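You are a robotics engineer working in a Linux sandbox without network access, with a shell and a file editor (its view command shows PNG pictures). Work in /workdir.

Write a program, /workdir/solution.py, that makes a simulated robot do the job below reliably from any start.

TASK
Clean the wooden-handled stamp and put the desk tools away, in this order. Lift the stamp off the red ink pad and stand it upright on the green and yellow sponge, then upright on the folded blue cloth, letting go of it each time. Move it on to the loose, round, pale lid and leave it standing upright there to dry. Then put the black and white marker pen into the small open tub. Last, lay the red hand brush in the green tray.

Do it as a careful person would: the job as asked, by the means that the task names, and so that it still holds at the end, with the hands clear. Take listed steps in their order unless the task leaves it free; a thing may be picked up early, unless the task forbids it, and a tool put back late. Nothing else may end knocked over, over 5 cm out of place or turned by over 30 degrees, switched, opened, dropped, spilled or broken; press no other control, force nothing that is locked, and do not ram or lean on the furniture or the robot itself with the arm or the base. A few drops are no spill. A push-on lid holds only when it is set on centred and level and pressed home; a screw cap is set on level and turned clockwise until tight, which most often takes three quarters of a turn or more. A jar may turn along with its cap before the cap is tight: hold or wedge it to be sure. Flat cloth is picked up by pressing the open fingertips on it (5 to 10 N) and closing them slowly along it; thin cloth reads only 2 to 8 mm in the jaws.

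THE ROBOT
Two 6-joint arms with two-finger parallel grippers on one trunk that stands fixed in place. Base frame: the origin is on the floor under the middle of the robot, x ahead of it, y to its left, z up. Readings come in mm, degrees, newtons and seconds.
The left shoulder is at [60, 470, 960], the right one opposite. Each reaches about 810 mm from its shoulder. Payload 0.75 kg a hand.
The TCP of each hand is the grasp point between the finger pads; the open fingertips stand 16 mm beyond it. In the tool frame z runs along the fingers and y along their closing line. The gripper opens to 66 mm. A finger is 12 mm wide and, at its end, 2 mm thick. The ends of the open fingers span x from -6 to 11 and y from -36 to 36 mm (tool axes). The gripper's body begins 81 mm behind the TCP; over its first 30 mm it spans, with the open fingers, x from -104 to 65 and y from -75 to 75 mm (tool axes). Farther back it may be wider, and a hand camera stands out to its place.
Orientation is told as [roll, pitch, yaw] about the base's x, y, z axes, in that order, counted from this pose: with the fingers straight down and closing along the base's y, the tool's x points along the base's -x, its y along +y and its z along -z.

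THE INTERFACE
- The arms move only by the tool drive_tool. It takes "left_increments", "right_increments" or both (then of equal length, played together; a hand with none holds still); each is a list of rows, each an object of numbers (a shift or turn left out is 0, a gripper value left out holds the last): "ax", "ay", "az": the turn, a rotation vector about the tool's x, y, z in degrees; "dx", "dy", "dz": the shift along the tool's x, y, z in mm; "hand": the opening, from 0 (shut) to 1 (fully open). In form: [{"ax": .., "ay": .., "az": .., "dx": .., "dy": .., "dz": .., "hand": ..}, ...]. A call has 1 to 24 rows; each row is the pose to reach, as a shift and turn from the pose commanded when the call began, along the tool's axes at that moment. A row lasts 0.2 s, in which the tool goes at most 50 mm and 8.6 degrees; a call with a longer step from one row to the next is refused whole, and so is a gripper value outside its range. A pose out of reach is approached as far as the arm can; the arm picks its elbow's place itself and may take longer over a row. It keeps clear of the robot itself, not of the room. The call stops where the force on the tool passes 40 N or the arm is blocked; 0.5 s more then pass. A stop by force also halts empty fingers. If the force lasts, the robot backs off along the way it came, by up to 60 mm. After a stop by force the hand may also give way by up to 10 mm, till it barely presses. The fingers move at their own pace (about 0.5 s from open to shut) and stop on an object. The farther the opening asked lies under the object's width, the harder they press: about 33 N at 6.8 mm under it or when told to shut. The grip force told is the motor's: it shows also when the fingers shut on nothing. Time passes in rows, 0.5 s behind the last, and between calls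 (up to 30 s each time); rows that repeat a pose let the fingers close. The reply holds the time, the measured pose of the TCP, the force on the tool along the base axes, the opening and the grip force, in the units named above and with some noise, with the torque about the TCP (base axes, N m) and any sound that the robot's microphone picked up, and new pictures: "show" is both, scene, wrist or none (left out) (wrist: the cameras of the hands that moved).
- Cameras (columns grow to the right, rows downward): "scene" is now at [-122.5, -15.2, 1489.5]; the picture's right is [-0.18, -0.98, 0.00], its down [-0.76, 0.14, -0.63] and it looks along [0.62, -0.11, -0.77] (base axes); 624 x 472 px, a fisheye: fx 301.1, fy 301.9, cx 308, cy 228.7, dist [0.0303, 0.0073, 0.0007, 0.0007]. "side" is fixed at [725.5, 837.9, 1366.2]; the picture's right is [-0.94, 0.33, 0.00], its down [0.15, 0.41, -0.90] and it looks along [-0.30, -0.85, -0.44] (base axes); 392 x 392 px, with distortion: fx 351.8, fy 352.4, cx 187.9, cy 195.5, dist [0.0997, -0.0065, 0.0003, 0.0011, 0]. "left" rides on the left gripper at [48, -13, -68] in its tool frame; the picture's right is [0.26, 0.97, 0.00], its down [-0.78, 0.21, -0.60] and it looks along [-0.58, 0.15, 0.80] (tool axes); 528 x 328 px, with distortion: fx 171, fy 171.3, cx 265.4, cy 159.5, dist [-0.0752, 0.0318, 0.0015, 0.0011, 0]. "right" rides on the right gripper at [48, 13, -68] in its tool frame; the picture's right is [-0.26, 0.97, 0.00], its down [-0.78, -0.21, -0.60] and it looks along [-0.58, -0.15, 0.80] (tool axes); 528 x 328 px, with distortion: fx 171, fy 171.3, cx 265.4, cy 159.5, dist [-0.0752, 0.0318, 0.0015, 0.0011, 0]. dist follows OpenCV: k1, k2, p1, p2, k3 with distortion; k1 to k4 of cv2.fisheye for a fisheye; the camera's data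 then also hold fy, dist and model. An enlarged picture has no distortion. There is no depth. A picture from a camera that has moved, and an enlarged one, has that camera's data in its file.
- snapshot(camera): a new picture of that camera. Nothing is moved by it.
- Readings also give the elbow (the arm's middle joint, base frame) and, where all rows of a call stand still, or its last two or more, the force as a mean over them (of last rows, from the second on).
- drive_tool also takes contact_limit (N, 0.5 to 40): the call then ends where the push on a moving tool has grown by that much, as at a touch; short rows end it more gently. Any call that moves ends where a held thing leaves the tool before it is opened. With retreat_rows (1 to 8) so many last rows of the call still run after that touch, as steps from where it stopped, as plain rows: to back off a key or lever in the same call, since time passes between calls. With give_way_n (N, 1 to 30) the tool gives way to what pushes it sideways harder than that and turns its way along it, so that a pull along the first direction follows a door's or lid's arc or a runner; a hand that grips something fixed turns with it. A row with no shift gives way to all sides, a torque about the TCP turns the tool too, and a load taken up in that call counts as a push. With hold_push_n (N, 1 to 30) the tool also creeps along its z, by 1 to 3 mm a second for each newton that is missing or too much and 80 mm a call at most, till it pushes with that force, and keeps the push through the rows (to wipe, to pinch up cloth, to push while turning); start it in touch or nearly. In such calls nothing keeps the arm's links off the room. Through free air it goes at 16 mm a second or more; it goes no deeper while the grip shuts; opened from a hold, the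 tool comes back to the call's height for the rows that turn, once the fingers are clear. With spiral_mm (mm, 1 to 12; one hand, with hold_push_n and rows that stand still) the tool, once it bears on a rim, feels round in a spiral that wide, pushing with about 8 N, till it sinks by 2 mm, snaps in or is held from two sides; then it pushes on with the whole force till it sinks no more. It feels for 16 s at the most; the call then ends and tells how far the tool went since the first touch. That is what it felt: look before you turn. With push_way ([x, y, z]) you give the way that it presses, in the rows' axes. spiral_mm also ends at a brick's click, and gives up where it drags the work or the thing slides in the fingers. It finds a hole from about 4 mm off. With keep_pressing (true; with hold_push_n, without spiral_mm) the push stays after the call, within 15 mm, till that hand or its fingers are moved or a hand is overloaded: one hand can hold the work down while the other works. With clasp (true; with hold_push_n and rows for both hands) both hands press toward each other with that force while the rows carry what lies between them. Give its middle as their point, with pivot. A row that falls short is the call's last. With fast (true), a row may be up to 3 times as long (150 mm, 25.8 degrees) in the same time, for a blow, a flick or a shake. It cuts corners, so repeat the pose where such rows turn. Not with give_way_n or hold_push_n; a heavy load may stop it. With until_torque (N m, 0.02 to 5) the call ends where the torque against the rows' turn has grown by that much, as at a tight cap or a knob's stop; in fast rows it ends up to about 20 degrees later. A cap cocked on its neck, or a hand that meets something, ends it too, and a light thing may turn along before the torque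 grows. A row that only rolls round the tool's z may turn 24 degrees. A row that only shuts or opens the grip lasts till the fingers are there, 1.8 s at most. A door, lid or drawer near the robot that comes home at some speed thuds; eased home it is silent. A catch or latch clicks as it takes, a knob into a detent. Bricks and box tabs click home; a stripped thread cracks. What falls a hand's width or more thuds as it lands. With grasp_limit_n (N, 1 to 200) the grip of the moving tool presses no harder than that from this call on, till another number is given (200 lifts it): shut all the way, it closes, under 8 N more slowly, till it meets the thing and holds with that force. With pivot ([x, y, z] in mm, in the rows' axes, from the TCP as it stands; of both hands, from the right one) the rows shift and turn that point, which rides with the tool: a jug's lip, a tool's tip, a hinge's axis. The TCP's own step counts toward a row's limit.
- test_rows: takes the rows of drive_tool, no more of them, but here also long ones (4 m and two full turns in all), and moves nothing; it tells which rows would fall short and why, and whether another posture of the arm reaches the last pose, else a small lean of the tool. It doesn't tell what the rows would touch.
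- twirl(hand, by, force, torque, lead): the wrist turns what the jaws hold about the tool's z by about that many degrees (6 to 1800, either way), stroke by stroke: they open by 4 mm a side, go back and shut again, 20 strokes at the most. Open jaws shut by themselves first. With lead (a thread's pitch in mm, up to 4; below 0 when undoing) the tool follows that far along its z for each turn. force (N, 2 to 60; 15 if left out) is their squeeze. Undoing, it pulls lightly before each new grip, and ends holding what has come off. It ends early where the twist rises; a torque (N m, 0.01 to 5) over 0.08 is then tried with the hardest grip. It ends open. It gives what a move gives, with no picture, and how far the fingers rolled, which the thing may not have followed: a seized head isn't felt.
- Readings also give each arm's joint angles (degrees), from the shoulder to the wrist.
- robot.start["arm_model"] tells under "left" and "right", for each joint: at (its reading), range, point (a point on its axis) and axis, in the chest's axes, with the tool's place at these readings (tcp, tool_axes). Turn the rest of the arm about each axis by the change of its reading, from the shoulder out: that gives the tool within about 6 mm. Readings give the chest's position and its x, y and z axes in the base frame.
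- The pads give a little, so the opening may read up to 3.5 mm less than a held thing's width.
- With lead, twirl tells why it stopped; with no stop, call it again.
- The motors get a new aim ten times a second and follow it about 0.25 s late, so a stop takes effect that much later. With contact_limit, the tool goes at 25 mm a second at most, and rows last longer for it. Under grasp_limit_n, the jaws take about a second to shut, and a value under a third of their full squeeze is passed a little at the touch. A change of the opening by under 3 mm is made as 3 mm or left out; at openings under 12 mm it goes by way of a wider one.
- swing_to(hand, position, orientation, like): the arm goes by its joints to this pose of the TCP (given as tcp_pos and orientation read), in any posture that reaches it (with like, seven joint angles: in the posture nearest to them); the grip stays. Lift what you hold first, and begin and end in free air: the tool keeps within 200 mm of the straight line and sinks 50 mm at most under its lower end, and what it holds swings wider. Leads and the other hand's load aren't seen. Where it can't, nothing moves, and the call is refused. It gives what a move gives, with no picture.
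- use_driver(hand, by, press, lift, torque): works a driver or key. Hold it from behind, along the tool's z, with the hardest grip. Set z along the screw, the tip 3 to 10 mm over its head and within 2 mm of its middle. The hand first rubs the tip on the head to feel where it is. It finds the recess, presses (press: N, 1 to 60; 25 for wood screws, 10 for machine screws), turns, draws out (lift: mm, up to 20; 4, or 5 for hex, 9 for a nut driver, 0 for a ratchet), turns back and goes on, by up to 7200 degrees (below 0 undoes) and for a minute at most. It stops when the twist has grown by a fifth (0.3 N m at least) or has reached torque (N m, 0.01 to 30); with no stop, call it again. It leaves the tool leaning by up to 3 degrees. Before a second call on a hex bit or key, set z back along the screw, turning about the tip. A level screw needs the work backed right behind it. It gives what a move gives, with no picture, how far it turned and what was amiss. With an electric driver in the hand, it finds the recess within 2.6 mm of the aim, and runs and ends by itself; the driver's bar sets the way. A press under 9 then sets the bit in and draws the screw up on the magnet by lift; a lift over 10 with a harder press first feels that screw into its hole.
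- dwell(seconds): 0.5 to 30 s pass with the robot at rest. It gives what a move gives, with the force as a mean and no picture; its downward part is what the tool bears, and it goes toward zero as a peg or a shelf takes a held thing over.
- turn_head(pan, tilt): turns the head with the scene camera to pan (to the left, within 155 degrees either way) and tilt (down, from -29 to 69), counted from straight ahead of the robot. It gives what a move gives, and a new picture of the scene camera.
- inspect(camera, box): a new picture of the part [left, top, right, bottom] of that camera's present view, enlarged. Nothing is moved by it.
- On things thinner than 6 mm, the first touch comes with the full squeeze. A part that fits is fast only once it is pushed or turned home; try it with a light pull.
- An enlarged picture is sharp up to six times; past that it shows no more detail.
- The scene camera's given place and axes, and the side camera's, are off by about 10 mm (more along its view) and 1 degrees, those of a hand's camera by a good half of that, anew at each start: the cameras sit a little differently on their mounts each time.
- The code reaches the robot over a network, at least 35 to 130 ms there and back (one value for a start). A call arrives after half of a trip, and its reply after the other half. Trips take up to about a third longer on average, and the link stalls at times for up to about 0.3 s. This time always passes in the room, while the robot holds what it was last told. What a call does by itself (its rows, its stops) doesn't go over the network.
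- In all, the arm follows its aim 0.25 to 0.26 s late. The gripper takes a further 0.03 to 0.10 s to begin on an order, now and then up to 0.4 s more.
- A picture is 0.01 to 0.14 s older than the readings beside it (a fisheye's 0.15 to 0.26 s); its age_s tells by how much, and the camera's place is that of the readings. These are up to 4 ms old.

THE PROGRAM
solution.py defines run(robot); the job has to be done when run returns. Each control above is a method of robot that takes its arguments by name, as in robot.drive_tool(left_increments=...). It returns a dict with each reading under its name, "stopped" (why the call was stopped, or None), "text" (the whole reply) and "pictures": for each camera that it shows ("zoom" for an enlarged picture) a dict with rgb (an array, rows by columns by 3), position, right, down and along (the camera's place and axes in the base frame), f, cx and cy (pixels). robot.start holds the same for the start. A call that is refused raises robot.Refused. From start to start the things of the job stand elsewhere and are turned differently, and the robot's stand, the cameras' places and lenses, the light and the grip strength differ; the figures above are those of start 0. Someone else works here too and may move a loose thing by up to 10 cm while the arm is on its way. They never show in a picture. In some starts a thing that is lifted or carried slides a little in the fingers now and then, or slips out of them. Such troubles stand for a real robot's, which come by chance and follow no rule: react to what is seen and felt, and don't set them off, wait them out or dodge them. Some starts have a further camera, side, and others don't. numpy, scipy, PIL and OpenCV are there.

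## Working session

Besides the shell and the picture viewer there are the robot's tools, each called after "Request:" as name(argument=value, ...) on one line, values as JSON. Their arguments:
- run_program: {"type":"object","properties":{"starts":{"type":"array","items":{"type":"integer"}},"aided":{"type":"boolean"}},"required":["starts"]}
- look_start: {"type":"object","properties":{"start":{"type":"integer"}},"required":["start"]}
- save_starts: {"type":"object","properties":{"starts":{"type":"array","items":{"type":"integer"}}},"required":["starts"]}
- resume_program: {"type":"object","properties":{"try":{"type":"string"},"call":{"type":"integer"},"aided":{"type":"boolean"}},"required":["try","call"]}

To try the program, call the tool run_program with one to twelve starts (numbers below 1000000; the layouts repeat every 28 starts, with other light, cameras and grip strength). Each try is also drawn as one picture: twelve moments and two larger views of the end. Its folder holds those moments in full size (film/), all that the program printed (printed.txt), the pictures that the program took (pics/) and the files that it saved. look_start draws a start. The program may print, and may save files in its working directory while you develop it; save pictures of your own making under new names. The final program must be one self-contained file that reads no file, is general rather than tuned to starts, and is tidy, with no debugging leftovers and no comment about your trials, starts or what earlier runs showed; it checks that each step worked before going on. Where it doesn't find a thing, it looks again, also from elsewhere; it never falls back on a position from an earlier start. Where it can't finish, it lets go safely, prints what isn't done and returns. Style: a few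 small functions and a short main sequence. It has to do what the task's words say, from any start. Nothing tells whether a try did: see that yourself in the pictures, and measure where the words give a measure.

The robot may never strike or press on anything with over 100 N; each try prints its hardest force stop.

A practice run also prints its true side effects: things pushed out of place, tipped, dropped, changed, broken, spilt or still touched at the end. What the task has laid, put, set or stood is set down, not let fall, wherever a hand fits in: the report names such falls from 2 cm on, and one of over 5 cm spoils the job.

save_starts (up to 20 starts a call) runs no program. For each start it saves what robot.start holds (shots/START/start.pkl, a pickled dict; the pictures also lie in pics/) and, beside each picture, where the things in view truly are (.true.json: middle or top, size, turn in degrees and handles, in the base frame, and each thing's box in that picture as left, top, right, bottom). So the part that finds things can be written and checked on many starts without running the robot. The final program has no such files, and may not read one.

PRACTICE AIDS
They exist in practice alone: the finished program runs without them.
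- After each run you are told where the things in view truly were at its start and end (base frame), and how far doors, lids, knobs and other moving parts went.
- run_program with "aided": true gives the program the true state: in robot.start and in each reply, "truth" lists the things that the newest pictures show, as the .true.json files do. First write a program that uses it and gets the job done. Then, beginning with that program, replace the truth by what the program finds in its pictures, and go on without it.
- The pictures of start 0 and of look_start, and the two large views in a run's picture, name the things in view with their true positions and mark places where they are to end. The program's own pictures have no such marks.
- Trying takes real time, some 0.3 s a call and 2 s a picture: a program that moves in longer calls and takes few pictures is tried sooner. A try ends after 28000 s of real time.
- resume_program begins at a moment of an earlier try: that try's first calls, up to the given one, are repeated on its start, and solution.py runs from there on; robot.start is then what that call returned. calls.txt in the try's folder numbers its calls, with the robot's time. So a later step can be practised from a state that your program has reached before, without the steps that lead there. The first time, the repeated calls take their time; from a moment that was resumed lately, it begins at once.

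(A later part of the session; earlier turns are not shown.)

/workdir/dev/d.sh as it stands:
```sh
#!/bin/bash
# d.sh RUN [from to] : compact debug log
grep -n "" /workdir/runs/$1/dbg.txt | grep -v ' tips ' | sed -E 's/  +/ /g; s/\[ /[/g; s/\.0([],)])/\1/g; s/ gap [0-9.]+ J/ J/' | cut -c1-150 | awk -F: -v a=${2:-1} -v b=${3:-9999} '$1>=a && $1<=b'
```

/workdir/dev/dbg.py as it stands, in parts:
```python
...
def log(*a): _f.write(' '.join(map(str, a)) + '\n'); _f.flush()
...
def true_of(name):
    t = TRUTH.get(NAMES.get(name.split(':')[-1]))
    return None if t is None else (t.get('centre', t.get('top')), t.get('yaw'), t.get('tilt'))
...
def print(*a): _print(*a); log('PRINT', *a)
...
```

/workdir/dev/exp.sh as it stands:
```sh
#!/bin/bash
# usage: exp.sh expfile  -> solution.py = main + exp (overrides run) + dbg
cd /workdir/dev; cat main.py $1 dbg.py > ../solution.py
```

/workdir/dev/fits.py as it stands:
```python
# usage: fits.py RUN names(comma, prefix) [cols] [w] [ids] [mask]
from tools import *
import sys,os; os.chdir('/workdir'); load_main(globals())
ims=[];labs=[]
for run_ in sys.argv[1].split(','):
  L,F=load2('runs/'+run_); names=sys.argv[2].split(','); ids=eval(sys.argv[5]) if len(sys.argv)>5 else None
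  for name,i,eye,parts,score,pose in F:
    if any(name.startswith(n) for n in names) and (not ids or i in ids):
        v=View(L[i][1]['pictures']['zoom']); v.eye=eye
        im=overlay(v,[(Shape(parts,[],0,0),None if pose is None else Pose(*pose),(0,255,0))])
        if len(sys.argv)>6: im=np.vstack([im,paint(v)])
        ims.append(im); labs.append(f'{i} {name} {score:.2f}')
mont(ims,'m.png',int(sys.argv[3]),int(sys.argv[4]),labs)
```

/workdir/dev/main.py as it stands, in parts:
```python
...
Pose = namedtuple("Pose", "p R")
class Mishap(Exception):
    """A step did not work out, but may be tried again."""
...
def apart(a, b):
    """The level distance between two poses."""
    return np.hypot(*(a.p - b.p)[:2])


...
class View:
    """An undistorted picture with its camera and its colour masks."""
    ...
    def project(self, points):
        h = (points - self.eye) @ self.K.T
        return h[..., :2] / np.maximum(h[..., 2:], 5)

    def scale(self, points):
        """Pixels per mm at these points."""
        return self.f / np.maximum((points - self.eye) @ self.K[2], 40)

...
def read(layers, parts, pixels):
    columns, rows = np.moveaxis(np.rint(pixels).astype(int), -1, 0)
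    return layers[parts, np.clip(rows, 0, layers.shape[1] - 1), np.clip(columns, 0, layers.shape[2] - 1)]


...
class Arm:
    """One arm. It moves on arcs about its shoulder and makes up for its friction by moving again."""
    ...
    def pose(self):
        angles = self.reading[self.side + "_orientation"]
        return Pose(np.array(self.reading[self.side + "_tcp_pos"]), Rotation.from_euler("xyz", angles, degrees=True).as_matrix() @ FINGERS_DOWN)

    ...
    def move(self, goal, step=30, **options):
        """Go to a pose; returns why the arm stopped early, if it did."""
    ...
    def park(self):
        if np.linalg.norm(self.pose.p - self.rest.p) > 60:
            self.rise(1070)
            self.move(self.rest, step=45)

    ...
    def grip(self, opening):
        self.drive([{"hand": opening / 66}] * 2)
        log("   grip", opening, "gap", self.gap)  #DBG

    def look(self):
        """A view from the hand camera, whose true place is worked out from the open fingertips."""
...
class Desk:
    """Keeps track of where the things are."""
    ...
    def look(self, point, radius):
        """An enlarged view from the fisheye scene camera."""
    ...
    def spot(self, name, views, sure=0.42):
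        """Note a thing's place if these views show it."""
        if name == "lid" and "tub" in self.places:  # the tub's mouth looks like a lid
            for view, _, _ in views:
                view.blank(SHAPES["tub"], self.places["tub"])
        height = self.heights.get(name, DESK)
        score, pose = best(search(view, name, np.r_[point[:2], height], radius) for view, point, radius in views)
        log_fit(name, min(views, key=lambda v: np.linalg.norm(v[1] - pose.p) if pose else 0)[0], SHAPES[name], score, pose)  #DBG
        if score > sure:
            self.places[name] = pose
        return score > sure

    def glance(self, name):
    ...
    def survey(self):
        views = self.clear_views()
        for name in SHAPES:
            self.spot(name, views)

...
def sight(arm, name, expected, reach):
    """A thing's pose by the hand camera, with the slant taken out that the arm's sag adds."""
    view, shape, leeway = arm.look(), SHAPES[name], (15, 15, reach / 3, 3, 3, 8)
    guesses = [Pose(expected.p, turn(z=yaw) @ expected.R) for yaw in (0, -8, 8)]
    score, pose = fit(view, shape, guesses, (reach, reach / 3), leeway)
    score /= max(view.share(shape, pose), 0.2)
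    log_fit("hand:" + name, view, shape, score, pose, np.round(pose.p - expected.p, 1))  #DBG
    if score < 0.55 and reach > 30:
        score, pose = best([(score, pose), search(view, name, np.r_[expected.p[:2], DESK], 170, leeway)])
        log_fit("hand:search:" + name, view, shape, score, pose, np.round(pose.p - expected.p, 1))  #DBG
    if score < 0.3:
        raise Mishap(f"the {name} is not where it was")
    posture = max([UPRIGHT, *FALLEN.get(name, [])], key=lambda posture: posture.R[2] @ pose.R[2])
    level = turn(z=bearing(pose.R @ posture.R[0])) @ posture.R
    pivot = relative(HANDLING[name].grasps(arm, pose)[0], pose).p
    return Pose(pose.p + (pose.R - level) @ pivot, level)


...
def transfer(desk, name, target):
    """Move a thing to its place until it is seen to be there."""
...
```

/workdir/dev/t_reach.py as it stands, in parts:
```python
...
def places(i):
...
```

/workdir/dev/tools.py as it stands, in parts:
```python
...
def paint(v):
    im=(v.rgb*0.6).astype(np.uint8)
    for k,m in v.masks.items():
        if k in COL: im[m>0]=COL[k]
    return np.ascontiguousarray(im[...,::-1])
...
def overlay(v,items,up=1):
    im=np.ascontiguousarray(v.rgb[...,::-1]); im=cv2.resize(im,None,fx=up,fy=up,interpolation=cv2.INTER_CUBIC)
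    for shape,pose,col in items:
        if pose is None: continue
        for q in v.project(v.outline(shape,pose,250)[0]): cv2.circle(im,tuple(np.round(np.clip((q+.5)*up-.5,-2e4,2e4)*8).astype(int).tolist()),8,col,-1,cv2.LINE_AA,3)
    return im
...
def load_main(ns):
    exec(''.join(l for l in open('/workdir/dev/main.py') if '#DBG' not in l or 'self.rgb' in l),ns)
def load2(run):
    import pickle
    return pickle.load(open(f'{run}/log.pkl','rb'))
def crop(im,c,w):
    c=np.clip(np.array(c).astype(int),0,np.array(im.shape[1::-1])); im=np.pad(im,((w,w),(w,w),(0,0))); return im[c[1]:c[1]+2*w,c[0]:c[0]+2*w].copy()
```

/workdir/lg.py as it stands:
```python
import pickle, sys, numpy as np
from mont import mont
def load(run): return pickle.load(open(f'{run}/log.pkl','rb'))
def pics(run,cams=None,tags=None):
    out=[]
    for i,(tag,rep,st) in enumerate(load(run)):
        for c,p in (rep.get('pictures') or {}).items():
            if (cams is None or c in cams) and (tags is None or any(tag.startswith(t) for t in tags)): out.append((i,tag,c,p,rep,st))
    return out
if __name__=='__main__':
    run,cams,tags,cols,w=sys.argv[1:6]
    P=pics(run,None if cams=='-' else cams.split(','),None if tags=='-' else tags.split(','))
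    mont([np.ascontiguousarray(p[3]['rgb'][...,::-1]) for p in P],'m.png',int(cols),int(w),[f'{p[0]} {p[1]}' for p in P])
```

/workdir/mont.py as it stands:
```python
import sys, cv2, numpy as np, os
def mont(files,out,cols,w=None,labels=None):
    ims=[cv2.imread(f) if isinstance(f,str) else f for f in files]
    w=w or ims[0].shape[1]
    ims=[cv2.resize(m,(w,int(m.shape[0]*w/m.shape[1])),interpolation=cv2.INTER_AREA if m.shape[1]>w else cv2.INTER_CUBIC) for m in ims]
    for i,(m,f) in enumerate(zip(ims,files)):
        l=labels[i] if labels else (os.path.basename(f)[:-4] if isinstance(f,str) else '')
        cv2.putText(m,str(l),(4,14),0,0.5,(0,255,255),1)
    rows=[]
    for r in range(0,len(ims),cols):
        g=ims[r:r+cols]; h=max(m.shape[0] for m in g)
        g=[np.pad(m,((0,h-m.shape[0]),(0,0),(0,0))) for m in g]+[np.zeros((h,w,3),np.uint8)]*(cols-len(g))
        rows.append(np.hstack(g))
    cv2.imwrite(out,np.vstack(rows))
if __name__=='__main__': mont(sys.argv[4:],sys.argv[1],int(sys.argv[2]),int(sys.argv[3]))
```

```bash
cd /workdir && n=$(grep -n '== stamp cloth' runs/014_start9/dbg.txt | head -1 | cut -d: -f1); dev/d.sh 014_start9 $((n-3)) $((n+22)) | cut -c1-135; grep 'hand:' runs/014_start9/dbg.txt | cut -c1-60 | head -20; python3 dev/fits.py 014_start9 hand: 4 400 "range(0,62)" mask
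```

```text
61: offset [33.8 236.3]
62: fit#42 stamp 0.99 ([539, 195, 892], 121) ([547, 194, 931], -59, 0)
63: options [(138, 'l', 0), (74, 'l', 1), (33, 'l', 2), (26, 'l', 3), (405, 'r', 0), (324, 'r', 1), (268, 'r', 2), (269, 'r', 3)]
64:== stamp cloth left
65: options [(138, 'l', 0), (74, 'l', 1), (33, 'l', 2), (26, 'l', 3)]
66: m#43 go<approach l t=55 [459 243 1037] e [2.3 0.6 8.2] [0 -1 0] F [15 -8 4] J [30 0 100 0 49 0]
68: fit#44 hand:stamp 0.69 ([553, 195, 888], 120) [13.2 -0.4 -3.9] ([547, 194, 931], -59, 0)
69: m#45 go<approach l t=57 [512 211 993] e [-0.6 -2.2 17.1] [-1 -1 0] F [3 -2 6] J [30 6 116 0 -4 0]
70: m#46 go<approach l t=58 [512 213 976] e [-0.4 -0.1 -0.1] [0 0 0] F [3 -1 7] J [30 8 117 3 -5 -3]
72: fit#47 hand:stamp 0.23 ([553, 189, 888], 112) [-0.6 -0.6 -0.2] ([547, 194, 931], -59, 0)
73:PRINT stamp to cloth: the stamp is not where it was
74: m#48 rise<park l t=60 [512 214 1045] e [0. 0.9 -25.4] [1 2 0] F [0 1 -10] J [30 2 108 0 12 0]
75: m#49 rise<park l t=61 [512 214 1070] e [0.4 0. -0.1] [0 0 0] F [0 0 -10] J [30 1 105 0 17 0]
76: m#50 park<retreat l t=64 [306 539 1158] e [-0.8 3.1 -2.4] [-2 -1 0] F [1 -2 -10] J [-18 -17 89 2 108 -2]
77: fit#51 cloth 0.97 ([527, -43, 860], 5) ([540, -52, 870], -84, 0)
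78: fit#52 stamp 0.99 ([561, 203, 874], 121) ([547, 194, 931], -59, 0)
79: offset [53.9 241.6]
80: fit#55 stamp 0.98 ([561, 203, 874], 123) ([547, 194, 931], -59, 0)
81: options [(137, 'l', 0), (73, 'l', 1), (33, 'l', 2), (27, 'l', 3), (433, 'r', 0), (352, 'r', 1), (298, 'r', 2), (301, 'r', 3)]
82:== stamp cloth left
83: options [(137, 'l', 0), (73, 'l', 1), (33, 'l', 2), (27, 'l', 3)]
84: m#56 go<approach l t=71 [474 252 1086] e [-2.8 4.4 5.9] [1 -1 0] F [-12 7 -6] J [28 2 88 -2 60 1]
85: m#57 go<approach l t=72 [480 244 1017] e [3.4 -3.7 6.4] [0 -1 0] F [2 -1 7] J [28 4 98 0 46 0]
   fit#14 hand:stamp 0.89 ([279, 102, 873], 86) [ 7.6 -6.  -
   fit#17 hand:stamp 0.93 ([281, 104, 875], 86) [4.4 2.6 1.9
   fit#44 hand:stamp 0.69 ([553, 195, 888], 120) [13.2 -0.4 
   fit#47 hand:stamp 0.23 ([553, 189, 888], 112) [-0.6 -0.6 
   fit#58 hand:stamp 0.66 ([550, 195, 889], 118) [-11.4  -7.
   fit#60 hand:stamp 0.28 ([552, 189, 888], 113) [ 1.4 -0.9 
   fit#71 hand:stamp 0.64 ([548, 196, 890], 118) [-13.   -6.
   fit#73 hand:stamp 0.24 ([541, 194, 894], 121) [-8.4  3.4 
   fit#84 hand:stamp 0.66 ([549, 196, 890], 119) [-12.7  -7.
   fit#86 hand:stamp 0.28 ([552, 189, 888], 112) [ 1.8 -0.6 
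   fit#97 hand:stamp 0.65 ([548, 195, 890], 118) [-12.9  -7.
   fit#99 hand:stamp 0.27 ([552, 189, 888], 112) [ 1.8 -1.  
   fit#110 hand:stamp 0.65 ([549, 195, 889], 118) [-12.2  -7
   fit#112 hand:stamp 0.26 ([552, 189, 888], 114) [ 1.4 -0.6
```

View /workdir/m.png

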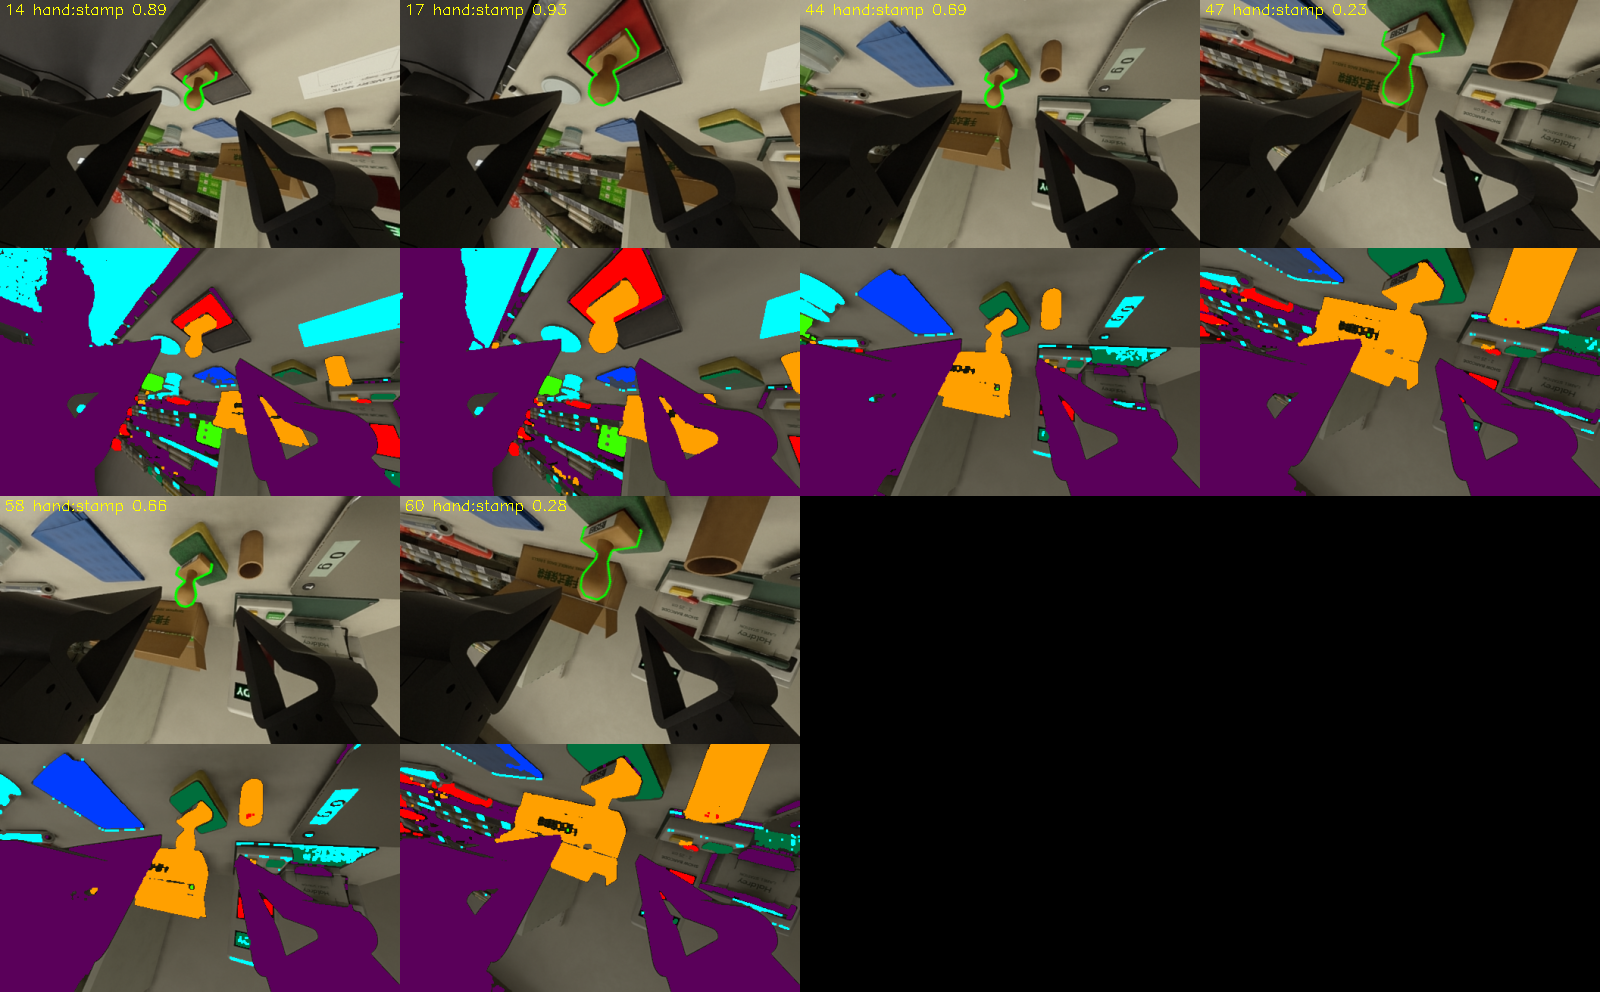

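```bash
cd /workdir && cat > dev/stats.py <<'E'
import sys,glob,re,collections
S=collections.defaultdict(list)
for pat in sys.argv[1:]:
  for f in sorted(glob.glob(f'/workdir/runs/{pat}*/dbg.txt')):
    r=f.split('/')[-2]; prev=None
    for l in open(f):
        m=re.match(r'\s+fit#(\d+) (.+?) (-?\d\.\d\d) ',l)
        if m: S[m[2]].append((float(m[3]),r.replace('_start',':'),int(m[1])))
        m=re.match(r'\s+dz (\S+)',l)
        if m: S['-|dz|'].append((-abs(float(m[1])),r.replace('_start',':'),float(m[1])))
for k,v in S.items():
    if k=='tips': continue
    if k=='pen in tub': print('  pen in tub, not there:',sorted([x for x in v if x[0]<0.5])[-3:]); v=[x for x in v if x[0]>=0.5]
    v.sort(); print(k,len(v),'med',v[len(v)//2][0],' '.join(f'{a}@{b}#{c}' for a,b,c in v[:7]))
E
python3 dev/stats.py 013_start[1378] 014_start[0134] 
```

```text
stamp 139 med 0.94 0.57@013:8#7 0.62@014:17#71 0.64@014:0#12 0.65@014:0#11 0.65@014:36#7 0.66@014:11#10 0.66@014:11#11
pen 32 med 0.87 0.7@013:7#7 0.71@013:7#134 0.73@014:16#106 0.76@013:7#113 0.76@014:16#7 0.77@013:8#100 0.81@014:0#8
brush 51 med 0.86 0.33@014:11#152 0.4@014:36#161 0.6@014:16#136 0.62@014:18#8 0.75@013:8#157 0.79@013:8#9 0.79@014:18#146
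sponge 74 med 0.85 0.49@014:36#41 0.51@013:7#39 0.51@014:18#37 0.53@014:14#34 0.53@014:18#32 0.53@014:4#35 0.54@013:7#9
cloth 71 med 0.79 0.51@013:7#64 0.53@013:7#58 0.56@014:14#63 0.59@014:16#68 0.61@014:16#63 0.62@014:0#71 0.62@014:18#65
tub 98 med 0.89 0.01@013:7#106 0.16@014:18#104 0.29@014:4#97 0.37@013:3#111 0.4@014:11#144 0.42@014:4#129 0.43@014:0#163
lid 88 med 0.76 0.36@013:12#101 0.37@013:12#95 0.39@014:17#110 0.4@014:17#94 0.41@014:11#105 0.41@014:17#193 0.43@014:17#100
tray 79 med 0.7 0.32@014:17#182 0.35@014:17#177 0.37@014:36#155 0.39@013:8#151 0.41@014:17#154 0.42@014:16#151 0.46@014:16#155
hand:stamp 84 med 0.85 0.31@013:3#48 0.33@013:3#80 0.33@013:8#43 0.35@013:7#46 0.37@014:18#46 0.38@014:17#50 0.44@013:8#76
hand:search:stamp 2 med 0.55 0.5@014:36#52 0.55@013:10#14
held:stamp 64 med 0.42 0.07@014:17#61 0.09@013:8#27 0.13@013:7#26 0.19@014:11#100 0.2@014:11#96 0.23@013:7#95 0.23@014:36#28
-|dz| 70 med -1.2 -10.5@013:8#10.5 -9.5@014:17#9.5 -8.3@014:19#8.3 -4.3@014:18#-4.3 -3.9@014:11#-3.9 -3.8@014:36#-3.8 -3.6@014:0#3.6
  pen in tub, not there: [(0.0, '014:19', 128), (0.0, '014:36', 117), (0.0, '014:4', 103)]
pen in tub 28 med 0.98 0.88@013:7#173 0.88@013:7#209 0.89@014:0#201 0.91@014:14#103 0.92@014:0#169 0.93@014:4#135 0.93@014:4#172
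hand:pen 36 med 0.85 -1.0@014:0#126 -0.97@013:8#108 0.38@014:4#110 0.42@013:7#119 0.53@014:16#111 0.57@014:16#114 0.66@013:10#112
held:pen 25 med 0.49 0.11@013:3#138 0.43@013:10#127 0.43@014:11#137 0.43@014:16#125 0.44@014:11#141 0.45@013:10#132 0.46@014:0#158
hand:brush 28 med 0.92 0.41@013:12#157 0.49@014:18#153 0.62@013:7#179 0.77@014:16#142 0.78@014:36#168 0.81@014:18#151 0.84@014:4#143
held:brush 25 med 0.71 0.53@014:11#167 0.54@013:3#169 0.54@014:11#171 0.56@013:3#164 0.57@014:36#178 0.58@014:17#182 0.67@013:8#173
hand:search:pen 1 med 0.53 0.53@014:16#111
```

```bash
cd /workdir && n=$(grep -n 'PRINT pen' runs/014_start19/dbg.txt | head -1 | cut -d: -f1); dev/d.sh 014_start19 $((n-16)) $((n+2)) | cut -c1-135; grep -h -A1 'grip 0' runs/01[34]*/dbg.txt | grep -B1 'grasped pen' | grep grip | awk '{printf "%s ", $4}'; echo; grep -h 'lifted\|hover' runs/01[34]*/dbg.txt | grep stamp | sed -E 's/.*, ([-0-9.]+)\)$/\1/' | sort -n | tail -12 | tr '\n' ' '; grep -h 'down stamp' runs/01[34]*/dbg.txt | sed -E 's/.*, ([-0-9.]+)\)$/\1/' | sort -n | tail -12 | tr '\n' ' '
```

```text
164: fit#111 hand:pen 0.79 ([266, -135, 863], -91) [-3.4 11.8 2.7] ([270, -139, 869], -90, 0)
165: m#112 go<approach r t=144 [266 -97 935] e [-1.2 -4.1 1.2] [0 0 1] F [-7 -14 -1] J [61 16 92 0 72 -28]
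167: fit#113 hand:pen 0.89 ([266, -136, 861], -91) [-0.4 -0.6 -1.8] ([270, -139, 869], -90, 0)
168: grip 38 gap 38.1
169: m#115 go<pick r t=147 [269 -89 911] e [1.9 3.7 5.3] [1 0 0] F [2 3 7] J [61 19 93 0 67 -27]
170: m#116 go<pick r t=148 [266 -93 904] e [-0.2 0.1 -1.1] [0 0 0] F [3 5 6] J [61 19 94 0 66 -27]
171: m#117 pick<transfer r t=151 [266 -93 878] e [0. 0. 0.] [0 0 0] F [1 1 12] J [61 21 97 0 62 -27]
172: m#118 pick<transfer r t=154 [266 -93 878] e [0. 0. 0.] [0 0 0] F [0 0 8] J [61 21 97 0 62 -27]
173: grip 0 gap 15.7
174: truth grasped pen ([265, -139, 869], -89, 1)
175: STOP stopped in row 6 (right hand): the held thing left the tool; the commanded pose is now the measured one
176: m#120 rise<pick r t=158 [266 -93 1006] e [1.8 -0.4 -19.5] [-2 1 0] F [-2 -8 -5] J [61 16 79 0 87 -27]
177: m#121 rise<pick r t=159 [265 -94 1022] e [-0.4 -1.2 -3.3] [0 0 0] F [-6 -10 -9] J [61 16 76 0 91 -27]
178: truth lifted pen ([252, -75, 868], -73, 36)
179:PRINT pen to tub: the pen is not in the hand
180: grip 32.0 gap 31.9
181: m#123 let_go<retreat r t=161 [266 -93 1118] e [-0.6 -1.7 5.7] [1 0 0] F [-11 -19 -15] J [61 18 54 0 110 -27]
18.8 19.2 18.1 18.9 15.6 15.6 19.2 16.5 19.0 19.1 19.2 19.0 15.6 15.7 18.5 18.9 15.5 
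3 3 4 4 4 4 4 5 7 7 12 14 3 3 3 3 3 3 3 3 4 6 7 16 
```

```bash
cd /workdir && python3 - <<'E'
s=open('dev/main.py').read()
def rep(a,b,n=1):
    global s
    assert s.count(a)==n,(a,s.count(a))
    s=s.replace(a,b)
rep('''        """Note a thing's place if these views show it."""''','''        """Note a thing's place if these views show it; a poorer match will do where it was before."""''')
rep('''        if score > sure:
            self.places[name] = pose
        return score > sure
''','''        found = score > sure or score > 0.25 and name in self.places and apart(pose, self.places[name]) < 20
        if found:
            self.places[name] = pose
        return found
''')
rep('''    if score < 0.3:
        raise Mishap(f"the {name} is not where it was")''','''    if score < (0.3 if reach > 30 else 0.08):
        raise Mishap(f"the {name} is not where it was")''')
open('dev/main.py','w').write(s)
E
cat > dev/x2.py <<'E'

# experiment: drop the stamp on purpose, once
_rise = Arm.rise; _line_up = line_up; DROP = {'n': 0}
def line_up(desk, arm, name, target, held, skew):
    if not DROP['n']:
        DROP['n'] = 1
        k = int(abs(desk.robot.start['left_tcp_pos'][1]) * 10) % 3
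        goal = desk.places[target].p
        if k: arm.move(Pose(arm.pose.p + (goal - arm.pose.p) * [1, 1, 0] * 0.35 * k, arm.pose.R))
        arm.grip(50); arm.grip(0); desk.robot.dwell(seconds=1); desk.look(goal, 400)
        log('DROPPED', k, true_of(name))
    return _line_up(desk, arm, name, target, held, skew)
def run(robot):
    desk = Desk(robot); desk.survey()
    print(transfer(desk, 'stamp', 'sponge'))
    for arm in desk.arms: arm.park()
E
dev/exp.sh x2.py
```

```text
(no output)
```

Request:
run_program(starts=[20,21,24,25,26,28], aided=true)

```text
start 20: the program ran to its end; ended at 201 s after 132 calls; force stops 0; side effects: core tipped; core broken; core was pushed out of place; picture: runs/015_start20/film.png
truly, at the start (base frame, mm): rubber stamp middle [274.0, 116.0, 913.0], turned -90.0 degrees; sponge middle [488.0, 209.0, 876.0]; folded cleaning cloth middle [528.0, -17.0, 870.0], turned 104.0 degrees; lid middle [290.0, -44.0, 865.0], turned -90.0 degrees; marker pen middle [259.0, -182.0, 869.0], turned 12.0 degrees; tub top [470.0, -192.0, 864.0], turned 84.0 degrees; hand brush middle [248.0, -516.0, 899.0], turned 85.0 degrees; display tray top [425.0, -492.0, 864.0], turned -83.0 degrees; small bowl cover tub middle [470.0, -192.0, 894.0], turned 84.0 degrees; delivery note middle [420.0, 316.0, 860.0], turned -90.0 degrees; kitchen scale middle [555.0, 491.0, 869.0], turned 0.0 degrees; empty label core middle [530.0, 296.0, 891.0], turned -90.0 degrees; display tray middle [425.0, -492.0, 880.0], turned -83.0 degrees; ink pad middle [310.0, 116.0, 868.0], turned -90.0 degrees
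truly, at the end (base frame, mm): rubber stamp middle [504.0, 203.0, 931.0], turned 33.0 degrees; sponge middle [487.0, 208.0, 876.0]; folded cleaning cloth middle [528.0, -17.0, 870.0], turned 104.0 degrees; lid middle [290.0, -44.0, 865.0], turned -90.0 degrees; marker pen middle [259.0, -182.0, 869.0], turned 12.0 degrees; tub top [470.0, -192.0, 864.0], turned 84.0 degrees; hand brush middle [248.0, -516.0, 899.0], turned 85.0 degrees; display tray top [425.0, -492.0, 864.0], turned -83.0 degrees; kitchen scale middle [555.0, 491.0, 869.0], turned 0.0 degrees; delivery note middle [420.0, 316.0, 860.0], turned -90.0 degrees; kitchen scale tare button middle [610.0, 405.0, 879.0], slid to -0.0 (shut 0.0, open 2.0)
truly, parts that move: kitchen scale tare button slides from 0 (shut) to 2 (open) mm: -0 at the start, -0 to -0 on the way, -0 at the end; top bench drawer slides from 0 (shut) to 400 (open) mm: 0 at the start, 0 to 0 on the way, 0 at the end; front carton flap turns from 0 (shut) to 150 (open) degrees: 128 at the start, 128 to 128 on the way, 128 at the end; clear key slides from 0 (shut) to 4 (open) mm: -0 at the start, -0 to -0 on the way, -0 at the end; print key slides from 0 (shut) to 4 (open) mm: -0 at the start, -0 to -0 on the way, -0 at the end; station power switch turns from -12 (shut) to 12 (open) degrees: 12 at the start, 12 to 12 on the way, 12 at the end; left carton flap turns from 0 (shut) to 150 (open) degrees: 108 at the start, 108 to 108 on the way, 108 at the end
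stamp to sponge: the stamp is not in the hand
stamp to sponge: the stamp is nowhere to be seen
True

start 21: the program ran to its end; ended at 284 s after 157 calls; force stops 0; side effects: stamp tipped; core tipped; core broken; core was pushed out of place; stamp was dropped, not set down; picture: runs/015_start21/film.png
truly, at the start (base frame, mm): rubber stamp middle [274.0, 67.0, 913.0], turned -90.0 degrees; sponge middle [528.0, 109.0, 876.0]; folded cleaning cloth middle [547.0, -76.0, 870.0], turned -86.0 degrees; lid middle [290.0, -93.0, 865.0], turned -90.0 degrees; marker pen middle [291.0, -234.0, 869.0], turned -18.0 degrees; tub top [417.0, -237.0, 864.0], turned -98.0 degrees; hand brush middle [244.0, -495.0, 899.0], turned -93.0 degrees; display tray top [445.0, -587.0, 864.0], turned -106.0 degrees; kitchen scale middle [555.0, 442.0, 869.0], turned 0.0 degrees; small bowl cover tub middle [417.0, -237.0, 894.0], turned -98.0 degrees; delivery note middle [420.0, 267.0, 860.0], turned -90.0 degrees; kitchen scale tare button middle [610.0, 356.0, 879.0], slid to -0.0 (shut 0.0, open 2.0); empty label core middle [530.0, 247.0, 891.0], turned -90.0 degrees; display tray middle [445.0, -587.0, 880.0], turned -106.0 degrees; print key middle [693.0, 312.0, 901.0], slid to -0.0 (shut 0.0, open 4.0); clear key middle [693.0, 254.0, 901.0], slid to -0.0 (shut 0.0, open 4.0)
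truly, at the end (base frame, mm): rubber stamp middle [249.0, 123.0, 889.0], turned 126.0 degrees; sponge middle [507.0, 100.0, 876.0]; folded cleaning cloth middle [547.0, -76.0, 870.0], turned -86.0 degrees; lid middle [290.0, -93.0, 865.0], turned -90.0 degrees; marker pen middle [291.0, -234.0, 869.0], turned -18.0 degrees; tub top [417.0, -237.0, 864.0], turned -98.0 degrees; hand brush middle [244.0, -495.0, 899.0], turned -93.0 degrees; display tray top [445.0, -587.0, 864.0], turned -106.0 degrees; kitchen scale middle [555.0, 442.0, 869.0], turned 0.0 degrees; delivery note middle [420.0, 267.0, 860.0], turned -90.0 degrees; kitchen scale tare button middle [610.0, 356.0, 879.0], slid to -0.0 (shut 0.0, open 2.0)
truly, parts that move: kitchen scale tare button slides from 0 (shut) to 2 (open) mm: -0 at the start, -0 to -0 on the way, -0 at the end; print key slides from 0 (shut) to 4 (open) mm: -0 at the start, -0 to -0 on the way, -0 at the end; clear key slides from 0 (shut) to 4 (open) mm: -0 at the start, -0 to -0 on the way, -0 at the end; top bench drawer slides from 0 (shut) to 400 (open) mm: 0 at the start, 0 to 0 on the way, 0 at the end; front carton flap turns from 0 (shut) to 150 (open) degrees: 128 at the start, 128 to 128 on the way, 128 at the end; left carton flap turns from 0 (shut) to 150 (open) degrees: 108 at the start, 108 to 108 on the way, 108 at the end; station power switch turns from -12 (shut) to 12 (open) degrees: 12 at the start, 12 to 12 on the way, 12 at the end
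stamp to sponge: the stamp is not in the hand
stamp to sponge: the stamp is nowhere to be seen
stamp to sponge: the stamp is nowhere to be seen
stamp to sponge: the stamp is nowhere to be seen
stamp to sponge: the stamp is nowhere to be seen
stamp to sponge: the stamp is nowhere to be seen
False

start 24: the program ran to its end; ended at 106 s after 68 calls; force stops 0; side effects: none; picture: runs/015_start24/film.png
truly, at the start (base frame, mm): rubber stamp middle [274.0, 28.0, 913.0], turned -90.0 degrees; sponge middle [559.0, 115.0, 876.0]; folded cleaning cloth middle [545.0, -70.0, 870.0], turned -175.0 degrees; lid middle [290.0, -132.0, 865.0], turned -90.0 degrees; marker pen middle [250.0, -314.0, 869.0], turned -86.0 degrees; tub top [518.0, -287.0, 864.0], turned -1.0 degrees; hand brush middle [300.0, -546.0, 899.0], turned 87.0 degrees; display tray top [504.0, -529.0, 864.0], turned 96.0 degrees; display tray middle [504.0, -529.0, 880.0], turned 96.0 degrees; small bowl cover tub middle [518.0, -287.0, 894.0], turned -1.0 degrees; kitchen scale middle [555.0, 403.0, 869.0], turned 0.0 degrees; delivery note middle [420.0, 228.0, 860.0], turned -90.0 degrees; empty label core middle [530.0, 208.0, 891.0], turned -90.0 degrees
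truly, at the end (base frame, mm): rubber stamp middle [571.0, 121.0, 931.0], turned 27.0 degrees; sponge middle [559.0, 115.0, 876.0]; folded cleaning cloth middle [546.0, -72.0, 870.0], turned -173.0 degrees; lid middle [290.0, -132.0, 865.0], turned -90.0 degrees; marker pen middle [250.0, -314.0, 869.0], turned -86.0 degrees; tub top [518.0, -287.0, 864.0], turned -1.0 degrees; hand brush middle [300.0, -546.0, 899.0], turned 87.0 degrees; display tray top [504.0, -529.0, 864.0], turned 96.0 degrees; kitchen scale middle [555.0, 403.0, 869.0], turned 0.0 degrees; delivery note middle [420.0, 228.0, 860.0], turned -90.0 degrees
truly, parts that move: kitchen scale tare button slides from 0 (shut) to 2 (open) mm: -0 at the start, -0 to -0 on the way, -0 at the end; top bench drawer slides from 0 (shut) to 400 (open) mm: 0 at the start, 0 to 0 on the way, 0 at the end; front carton flap turns from 0 (shut) to 150 (open) degrees: 128 at the start, 128 to 128 on the way, 128 at the end; clear key slides from 0 (shut) to 4 (open) mm: -0 at the start, -0 to -0 on the way, -0 at the end; left carton flap turns from 0 (shut) to 150 (open) degrees: 108 at the start, 108 to 108 on the way, 108 at the end; print key slides from 0 (shut) to 4 (open) mm: -0 at the start, -0 to -0 on the way, -0 at the end; station power switch turns from -12 (shut) to 12 (open) degrees: 12 at the start, 12 to 12 on the way, 12 at the end
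stamp to sponge: the stamp is not in the hand
True

start 25: the program ran to its end; ended at 126 s after 80 calls; force stops 0; side effects: none; picture: runs/015_start25/film.png
truly, at the start (base frame, mm): rubber stamp middle [274.0, 99.0, 913.0], turned -90.0 degrees; sponge middle [520.0, 173.0, 876.0]; folded cleaning cloth middle [506.0, -34.0, 870.0], turned -10.0 degrees; lid middle [290.0, -61.0, 865.0], turned -90.0 degrees; marker pen middle [285.0, -137.0, 869.0], turned 176.0 degrees; tub top [400.0, -221.0, 864.0], turned -90.0 degrees; hand brush middle [285.0, -492.0, 899.0], turned -105.0 degrees; display tray top [482.0, -452.0, 864.0], turned -98.0 degrees; small bowl cover tub middle [400.0, -221.0, 894.0], turned -90.0 degrees; delivery note middle [420.0, 299.0, 860.0], turned -90.0 degrees; display tray middle [482.0, -452.0, 880.0], turned -98.0 degrees; kitchen scale middle [555.0, 474.0, 869.0], turned 0.0 degrees; empty label core middle [530.0, 279.0, 891.0], turned -90.0 degrees; kitchen scale tare button middle [610.0, 388.0, 879.0], slid to -0.0 (shut 0.0, open 2.0)
truly, at the end (base frame, mm): rubber stamp middle [516.0, 170.0, 931.0], turned 45.0 degrees; sponge middle [517.0, 172.0, 876.0]; folded cleaning cloth middle [506.0, -34.0, 870.0], turned -10.0 degrees; lid middle [290.0, -61.0, 865.0], turned -90.0 degrees; marker pen middle [285.0, -137.0, 869.0], turned 176.0 degrees; tub top [400.0, -221.0, 864.0], turned -90.0 degrees; hand brush middle [285.0, -492.0, 899.0], turned -105.0 degrees; display tray top [482.0, -452.0, 864.0], turned -98.0 degrees; kitchen scale middle [555.0, 474.0, 869.0], turned 0.0 degrees; delivery note middle [420.0, 299.0, 860.0], turned -90.0 degrees; empty label core middle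 [530.0, 279.0, 891.0], turned -90.0 degrees; kitchen scale tare button middle [610.0, 388.0, 879.0], slid to -0.0 (shut 0.0, open 2.0)
truly, parts that move: kitchen scale tare button slides from 0 (shut) to 2 (open) mm: -0 at the start, -0 to -0 on the way, -0 at the end; top bench drawer slides from 0 (shut) to 400 (open) mm: 0 at the start, 0 to 0 on the way, 0 at the end; front carton flap turns from 0 (shut) to 150 (open) degrees: 128 at the start, 128 to 128 on the way, 128 at the end; clear key slides from 0 (shut) to 4 (open) mm: -0 at the start, -0 to -0 on the way, -0 at the end; print key slides from 0 (shut) to 4 (open) mm: -0 at the start, -0 to -0 on the way, -0 at the end; station power switch turns from -12 (shut) to 12 (open) degrees: 12 at the start, 12 to 12 on the way, 12 at the end; left carton flap turns from 0 (shut) to 150 (open) degrees: 108 at the start, 108 to 108 on the way, 108 at the end
stamp to sponge: the stamp is not in the hand
True

start 26: the program ran to its end; ended at 197 s after 136 calls; force stops 0; side effects: stamp tipped; core was pushed out of place; stamp was dropped, not set down; picture: runs/015_start26/film.png
truly, at the start (base frame, mm): rubber stamp middle [274.0, 193.0, 913.0], turned -90.0 degrees; sponge middle [451.0, 262.0, 876.0]; folded cleaning cloth middle [517.0, 55.0, 870.0], turned -99.0 degrees; lid middle [290.0, 33.0, 865.0], turned -90.0 degrees; marker pen middle [250.0, -65.0, 869.0], turned 161.0 degrees; tub top [456.0, -122.0, 864.0], turned 72.0 degrees; hand brush middle [267.0, -320.0, 899.0], turned -89.0 degrees; display tray top [446.0, -392.0, 864.0], turned -105.0 degrees; ink pad middle [310.0, 193.0, 868.0], turned -90.0 degrees; small bowl cover tub middle [456.0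, -122.0, 894.0], turned 72.0 degrees; display tray middle [446.0, -392.0, 880.0], turned -105.0 degrees; front carton flap middle [694.0, 55.0, 1007.0], turned to 128.0 degrees (shut 0.0, open 150.0); delivery note middle [420.0, 393.0, 860.0], turned -90.0 degrees
truly, at the end (base frame, mm): rubber stamp middle [385.0, 302.0, 883.0], turned 31.0 degrees; sponge middle [413.0, 241.0, 876.0]; folded cleaning cloth middle [517.0, 55.0, 870.0], turned -99.0 degrees; lid middle [290.0, 33.0, 865.0], turned -90.0 degrees; marker pen middle [250.0, -65.0, 869.0], turned 161.0 degrees; tub top [456.0, -122.0, 864.0], turned 72.0 degrees; hand brush middle [267.0, -320.0, 899.0], turned -89.0 degrees; display tray top [446.0, -392.0, 864.0], turned -105.0 degrees; delivery note middle [420.0, 393.0, 860.0], turned -90.0 degrees; kitchen scale middle [555.0, 568.0, 869.0], turned 0.0 degrees; empty label core middle [466.0, 280.0, 891.0], turned -126.0 degrees; kitchen scale tare button middle [610.0, 482.0, 879.0], slid to -0.0 (shut 0.0, open 2.0)
truly, parts that move: front carton flap turns from 0 (shut) to 150 (open) degrees: 128 at the start, 128 to 128 on the way, 128 at the end; kitchen scale tare button slides from 0 (shut) to 2 (open) mm: -0 at the start, -0 to -0 on the way, -0 at the end; top bench drawer slides from 0 (shut) to 400 (open) mm: 0 at the start, 0 to 0 on the way, 0 at the end; clear key slides from 0 (shut) to 4 (open) mm: -0 at the start, -0 to -0 on the way, -0 at the end; print key slides from 0 (shut) to 4 (open) mm: -0 at the start, -0 to -0 on the way, -0 at the end; station power switch turns from -12 (shut) to 12 (open) degrees: 12 at the start, 12 to 12 on the way, 12 at the end; left carton flap turns from 0 (shut) to 150 (open) degrees: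 108 at the start, 108 to 108 on the way, 108 at the end
stamp to sponge: the stamp is not in the hand
stamp to sponge: the stamp is not where it was
stamp to sponge: the stamp is not where it was
True

start 28: the program ran to its end; ended at 247 s after 127 calls; force stops 0; side effects: stamp tipped; stamp on the floor; stamp was dropped, not set down; picture: runs/015_start28/film.png
truly, at the start (base frame, mm): rubber stamp middle [424.0, 299.0, 913.0], turned -90.0 degrees; sponge middle [625.0, 342.0, 876.0]; folded cleaning cloth middle [732.0, 168.0, 870.0], turned -83.0 degrees; lid middle [440.0, 139.0, 865.0], turned -90.0 degrees; marker pen middle [421.0, 17.0, 869.0], turned -161.0 degrees; tub top [557.0, 36.0, 864.0], turned -102.0 degrees; hand brush middle [459.0, -280.0, 899.0], turned -100.0 degrees; display tray top [639.0, -253.0, 864.0], turned -94.0 degrees; ink pad middle [460.0, 299.0, 868.0], turned -90.0 degrees; small bowl cover tub middle [557.0, 36.0, 894.0], turned -102.0 degrees
truly, at the end (base frame, mm): rubber stamp middle [390.0, 129.0, 16.0], turned 89.0 degrees; sponge middle [625.0, 342.0, 876.0]; folded cleaning cloth middle [732.0, 168.0, 870.0], turned -83.0 degrees; lid middle [440.0, 139.0, 865.0], turned -90.0 degrees; marker pen middle [421.0, 17.0, 869.0], turned -161.0 degrees; tub top [557.0, 36.0, 864.0], turned -102.0 degrees; hand brush middle [459.0, -280.0, 899.0], turned -100.0 degrees; display tray top [639.0, -253.0, 864.0], turned -94.0 degrees; delivery note middle [570.0, 499.0, 860.0], turned -90.0 degrees; ink pad middle [457.0, 294.0, 868.0], turned -90.0 degrees
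truly, parts that move: top bench drawer slides from 0 (shut) to 400 (open) mm: 0 at the start, 0 to 0 on the way, 0 at the end; front carton flap turns from 0 (shut) to 150 (open) degrees: 128 at the start, 128 to 128 on the way, 128 at the end; kitchen scale tare button slides from 0 (shut) to 2 (open) mm: -0 at the start, -0 to -0 on the way, -0 at the end; clear key slides from 0 (shut) to 4 (open) mm: -0 at the start, -0 to -0 on the way, -0 at the end; left carton flap turns from 0 (shut) to 150 (open) degrees: 108 at the start, 108 to 108 on the way, 108 at the end
stamp to sponge: the stamp is not in the hand
stamp to sponge: the stamp is nowhere to be seen
stamp to sponge: the stamp is nowhere to be seen
stamp to sponge: the stamp is nowhere to be seen
stamp to sponge: the stamp is nowhere to be seen
stamp to sponge: the stamp is nowhere to be seen
stamp to sponge: the stamp is nowhere to be seen
False
```

```bash
cd /workdir && for s in 20 21 26 28; do echo "--- $s"; n=$(grep -n 'DROPPED' runs/015_start$s/dbg.txt | head -1 | cut -d: -f1); dev/d.sh 015_start$s $n 999 | grep 'fit#\|PRINT\|==\|STOP\|dz\|truth\|DROP' | grep -v 'sponge [01]\.' | head -17 | cut -c1-120; done
```

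```text
--- 20
39:DROPPED 1 ([302, 117, 886], -81, 78)
42:PRINT stamp to sponge: the stamp is not in the hand
48: fit#36 stamp 0.42 ([482, 267, 874], 27) ([302, 117, 886], -81, 78)
50: fit#39 stamp 0.41 ([482, 268, 874], 24) ([302, 117, 886], -81, 78)
52:== stamp sponge left
57: fit#42 hand:stamp 0.36 ([532, 291, 847], 1) [50. 23.4 -27.1] ([302, 117, 886], -81, 78)
58: fit#42 hand:search:stamp 0.36 ([532, 291, 847], 1) [50. 23.4 -27.1] ([302, 117, 886], -81, 78)
62: fit#45 hand:stamp 0.36 ([535, 296, 848], -5) [1.7 2.4 0.7] ([302, 117, 886], -81, 78)
68: truth grasped stamp ([302, 117, 886], -81, 78)
71: truth lifted stamp ([302, 117, 886], -81, 78)
76: fit#56 held:stamp -0.04 ([532, 255, 938], -13) [63.5 61.9 0. ] [0. 0. 0.] ([302, 117, 886], -81, 78)
77: truth hover stamp ([302, 117, 886], -81, 78)
81: truth down stamp ([302, 117, 886], -81, 78)
82: dz -5.5
88: truth left stamp ([302, 117, 886], -81, 78)
89: truth left sponge ([488, 208, 876], None, None)
91: fit#66 stamp 0.21 ([318, 110, 907], -81) ([302, 117, 886], -81, 78)
--- 21
39:DROPPED 0 ([249, 123, 889], 126, 121)
43:PRINT stamp to sponge: the stamp is not in the hand
49: fit#37 stamp 0.44 ([495, 225, 874], 20) ([249, 123, 889], 126, 121)
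51: fit#40 stamp 0.41 ([495, 225, 874], 18) ([249, 123, 889], 126, 121)
53:== stamp sponge left
58: fit#43 hand:stamp 0.41 ([532, 244, 851], -5) [37.4 18.9 -22.8] ([249, 123, 889], 126, 121)
59: fit#43 hand:search:stamp 0.41 ([532, 244, 851], -5) [37.4 18.9 -22.8] ([249, 123, 889], 126, 121)
63: fit#46 hand:stamp 0.28 ([526, 245, 853], -9) [-6.5 -0.2 2.1] ([249, 123, 889], 126, 121)
70: truth grasped stamp ([249, 123, 889], 126, 121)
73: truth lifted stamp ([249, 123, 889], 126, 121)
78: fit#58 held:stamp -0.16 ([532, 114, 933], -13) [15. 17.4 -0. ] [0. 0. 6.] ([249, 123, 889], 126, 121)
79: truth hover stamp ([249, 123, 889], 126, 121)
86: truth down stamp ([249, 123, 889], 126, 121)
87: dz -27.2
95: fit#71 held:stamp -0.13 ([467, 90, 942], -20) [-33.5 -0.4 -0. ] [-0. -0. 0.] ([249, 123, 889], 126, 121)
96: truth hover stamp ([249, 123, 889], 126, 121)
101: truth down stamp ([249, 123, 889], 126, 121)
--- 26
40:DROPPED 2 ([401, 308, 883], 54, 107)
44:PRINT stamp to sponge: the stamp is not in the hand
50: fit#38 stamp 0.42 ([486, 353, 874], 31) ([401, 308, 883], 54, 107)
52: fit#41 stamp 0.43 ([486, 352, 874], 32) ([401, 308, 883], 54, 107)
54:== stamp sponge left
59: fit#44 hand:stamp 0.09 ([538, 372, 849], 24) [52.4 19.7 -25.4] ([401, 308, 883], 54, 107)
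60: fit#44 hand:search:stamp 0.41 ([382, 277, 890], 151) [-103.5 -75.9 16.2] ([401, 308, 883], 54, 107)
66: fit#48 hand:stamp -0.11 ([398, 279, 870], 156) [16.2 2.7 -17.9] ([401, 308, 883], 54, 107)
67: fit#48 hand:search:stamp 0.31 ([420, 329, 822], 9) [37.9 52.9 -66.6] ([401, 308, 883], 54, 107)
73: fit#52 hand:stamp -0.15 ([421, 287, 798], 10) [0.6 -42.1 -23.3] ([401, 308, 883], 54, 107)
74: fit#52 hand:search:stamp 0.14 ([393, 266, 887], 163) [-26.7 -63.7 65.4] ([401, 308, 883], 54, 107)
75:PRINT stamp to sponge: the stamp is not where it was
79: fit#56 stamp 0.42 ([486, 353, 874], 32) ([401, 308, 883], 54, 107)
81: fit#59 stamp 0.41 ([486, 353, 874], 32) ([401, 308, 883], 54, 107)
83:== stamp sponge left
88: fit#62 hand:stamp 0.08 ([537, 371, 847], 34) [50.8 18.9 -26.8] ([401, 308, 883], 54, 107)
89: fit#62 hand:search:stamp 0.33 ([380, 278, 892], 150) [-105.4 -75. 17.8] ([401, 308, 883], 54, 107)
--- 28
40:DROPPED 0 ([390, 129, 16], 89, 89)
44:PRINT stamp to sponge: the stamp is not in the hand
50: fit#39 stamp 0.35 ([666, 454, 874], 28) ([390, 129, 16], 89, 89)
54: fit#43 stamp -0.02 ([662, 423, 889], 143) ([390, 129, 16], 89, 89)
58: fit#47 stamp 0.00 None ([390, 129, 16], 89, 89)
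62: fit#51 stamp 0.07 ([379, -756, 874], 78) ([390, 129, 16], 89, 89)
63:PRINT stamp to sponge: the stamp is nowhere to be seen
65: fit#54 stamp 0.34 ([666, 454, 874], 32) ([390, 129, 16], 89, 89)
69: fit#58 stamp -0.05 ([661, 422, 889], 145) ([390, 129, 16], 89, 89)
73: fit#62 stamp 0.00 None ([390, 129, 16], 89, 89)
77: fit#66 stamp 0.04 ([406, -757, 874], 79) ([390, 129, 16], 89, 89)
78:PRINT stamp to sponge: the stamp is nowhere to be seen
80: fit#69 stamp 0.33 ([666, 454, 874], 28) ([390, 129, 16], 89, 89)
84: fit#73 stamp -0.05 ([673, 456, 874], 34) ([390, 129, 16], 89, 89)
88: fit#77 stamp 0.00 None ([390, 129, 16], 89, 89)
92: fit#81 stamp 0.11 ([381, -756, 889], -67) ([390, 129, 16], 89, 89)
93:PRINT stamp to sponge: the stamp is nowhere to be seen
```

```bash
cd /workdir && cat > dev/t_fall.py <<'E'
from tools import *
import os,time; os.chdir('/workdir'); load_main(globals())
ims=[];labs=[]
for r,i,c in [(20,34,(302,117,886)),(21,35,(249,123,889)),(26,36,(401,308,883)),(26,44,(401,308,883)),(26,48,(401,308,883))]:
    L,F=load2(f'runs/015_start{r}')
    while 'zoom' not in (L[i][1].get('pictures') or {}): i+=1
    if i<42: i=[k for k in range(i-1,i+6) if L[k][0]=='inspect'][1]
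    v=View(L[i][1]['pictures']['zoom']); c=np.array(c,float); w=int(v.scale(c)*110)
    a=crop(overlay(v,[]),v.project(c),w); b=crop(paint(v),v.project(c),w); ims.append(np.vstack([a,b])); labs.append(f'{r} {i}')
mont(ims,'m.png',5,300,labs)
E
python3 dev/t_fall.py
```

```text
(no output)
```

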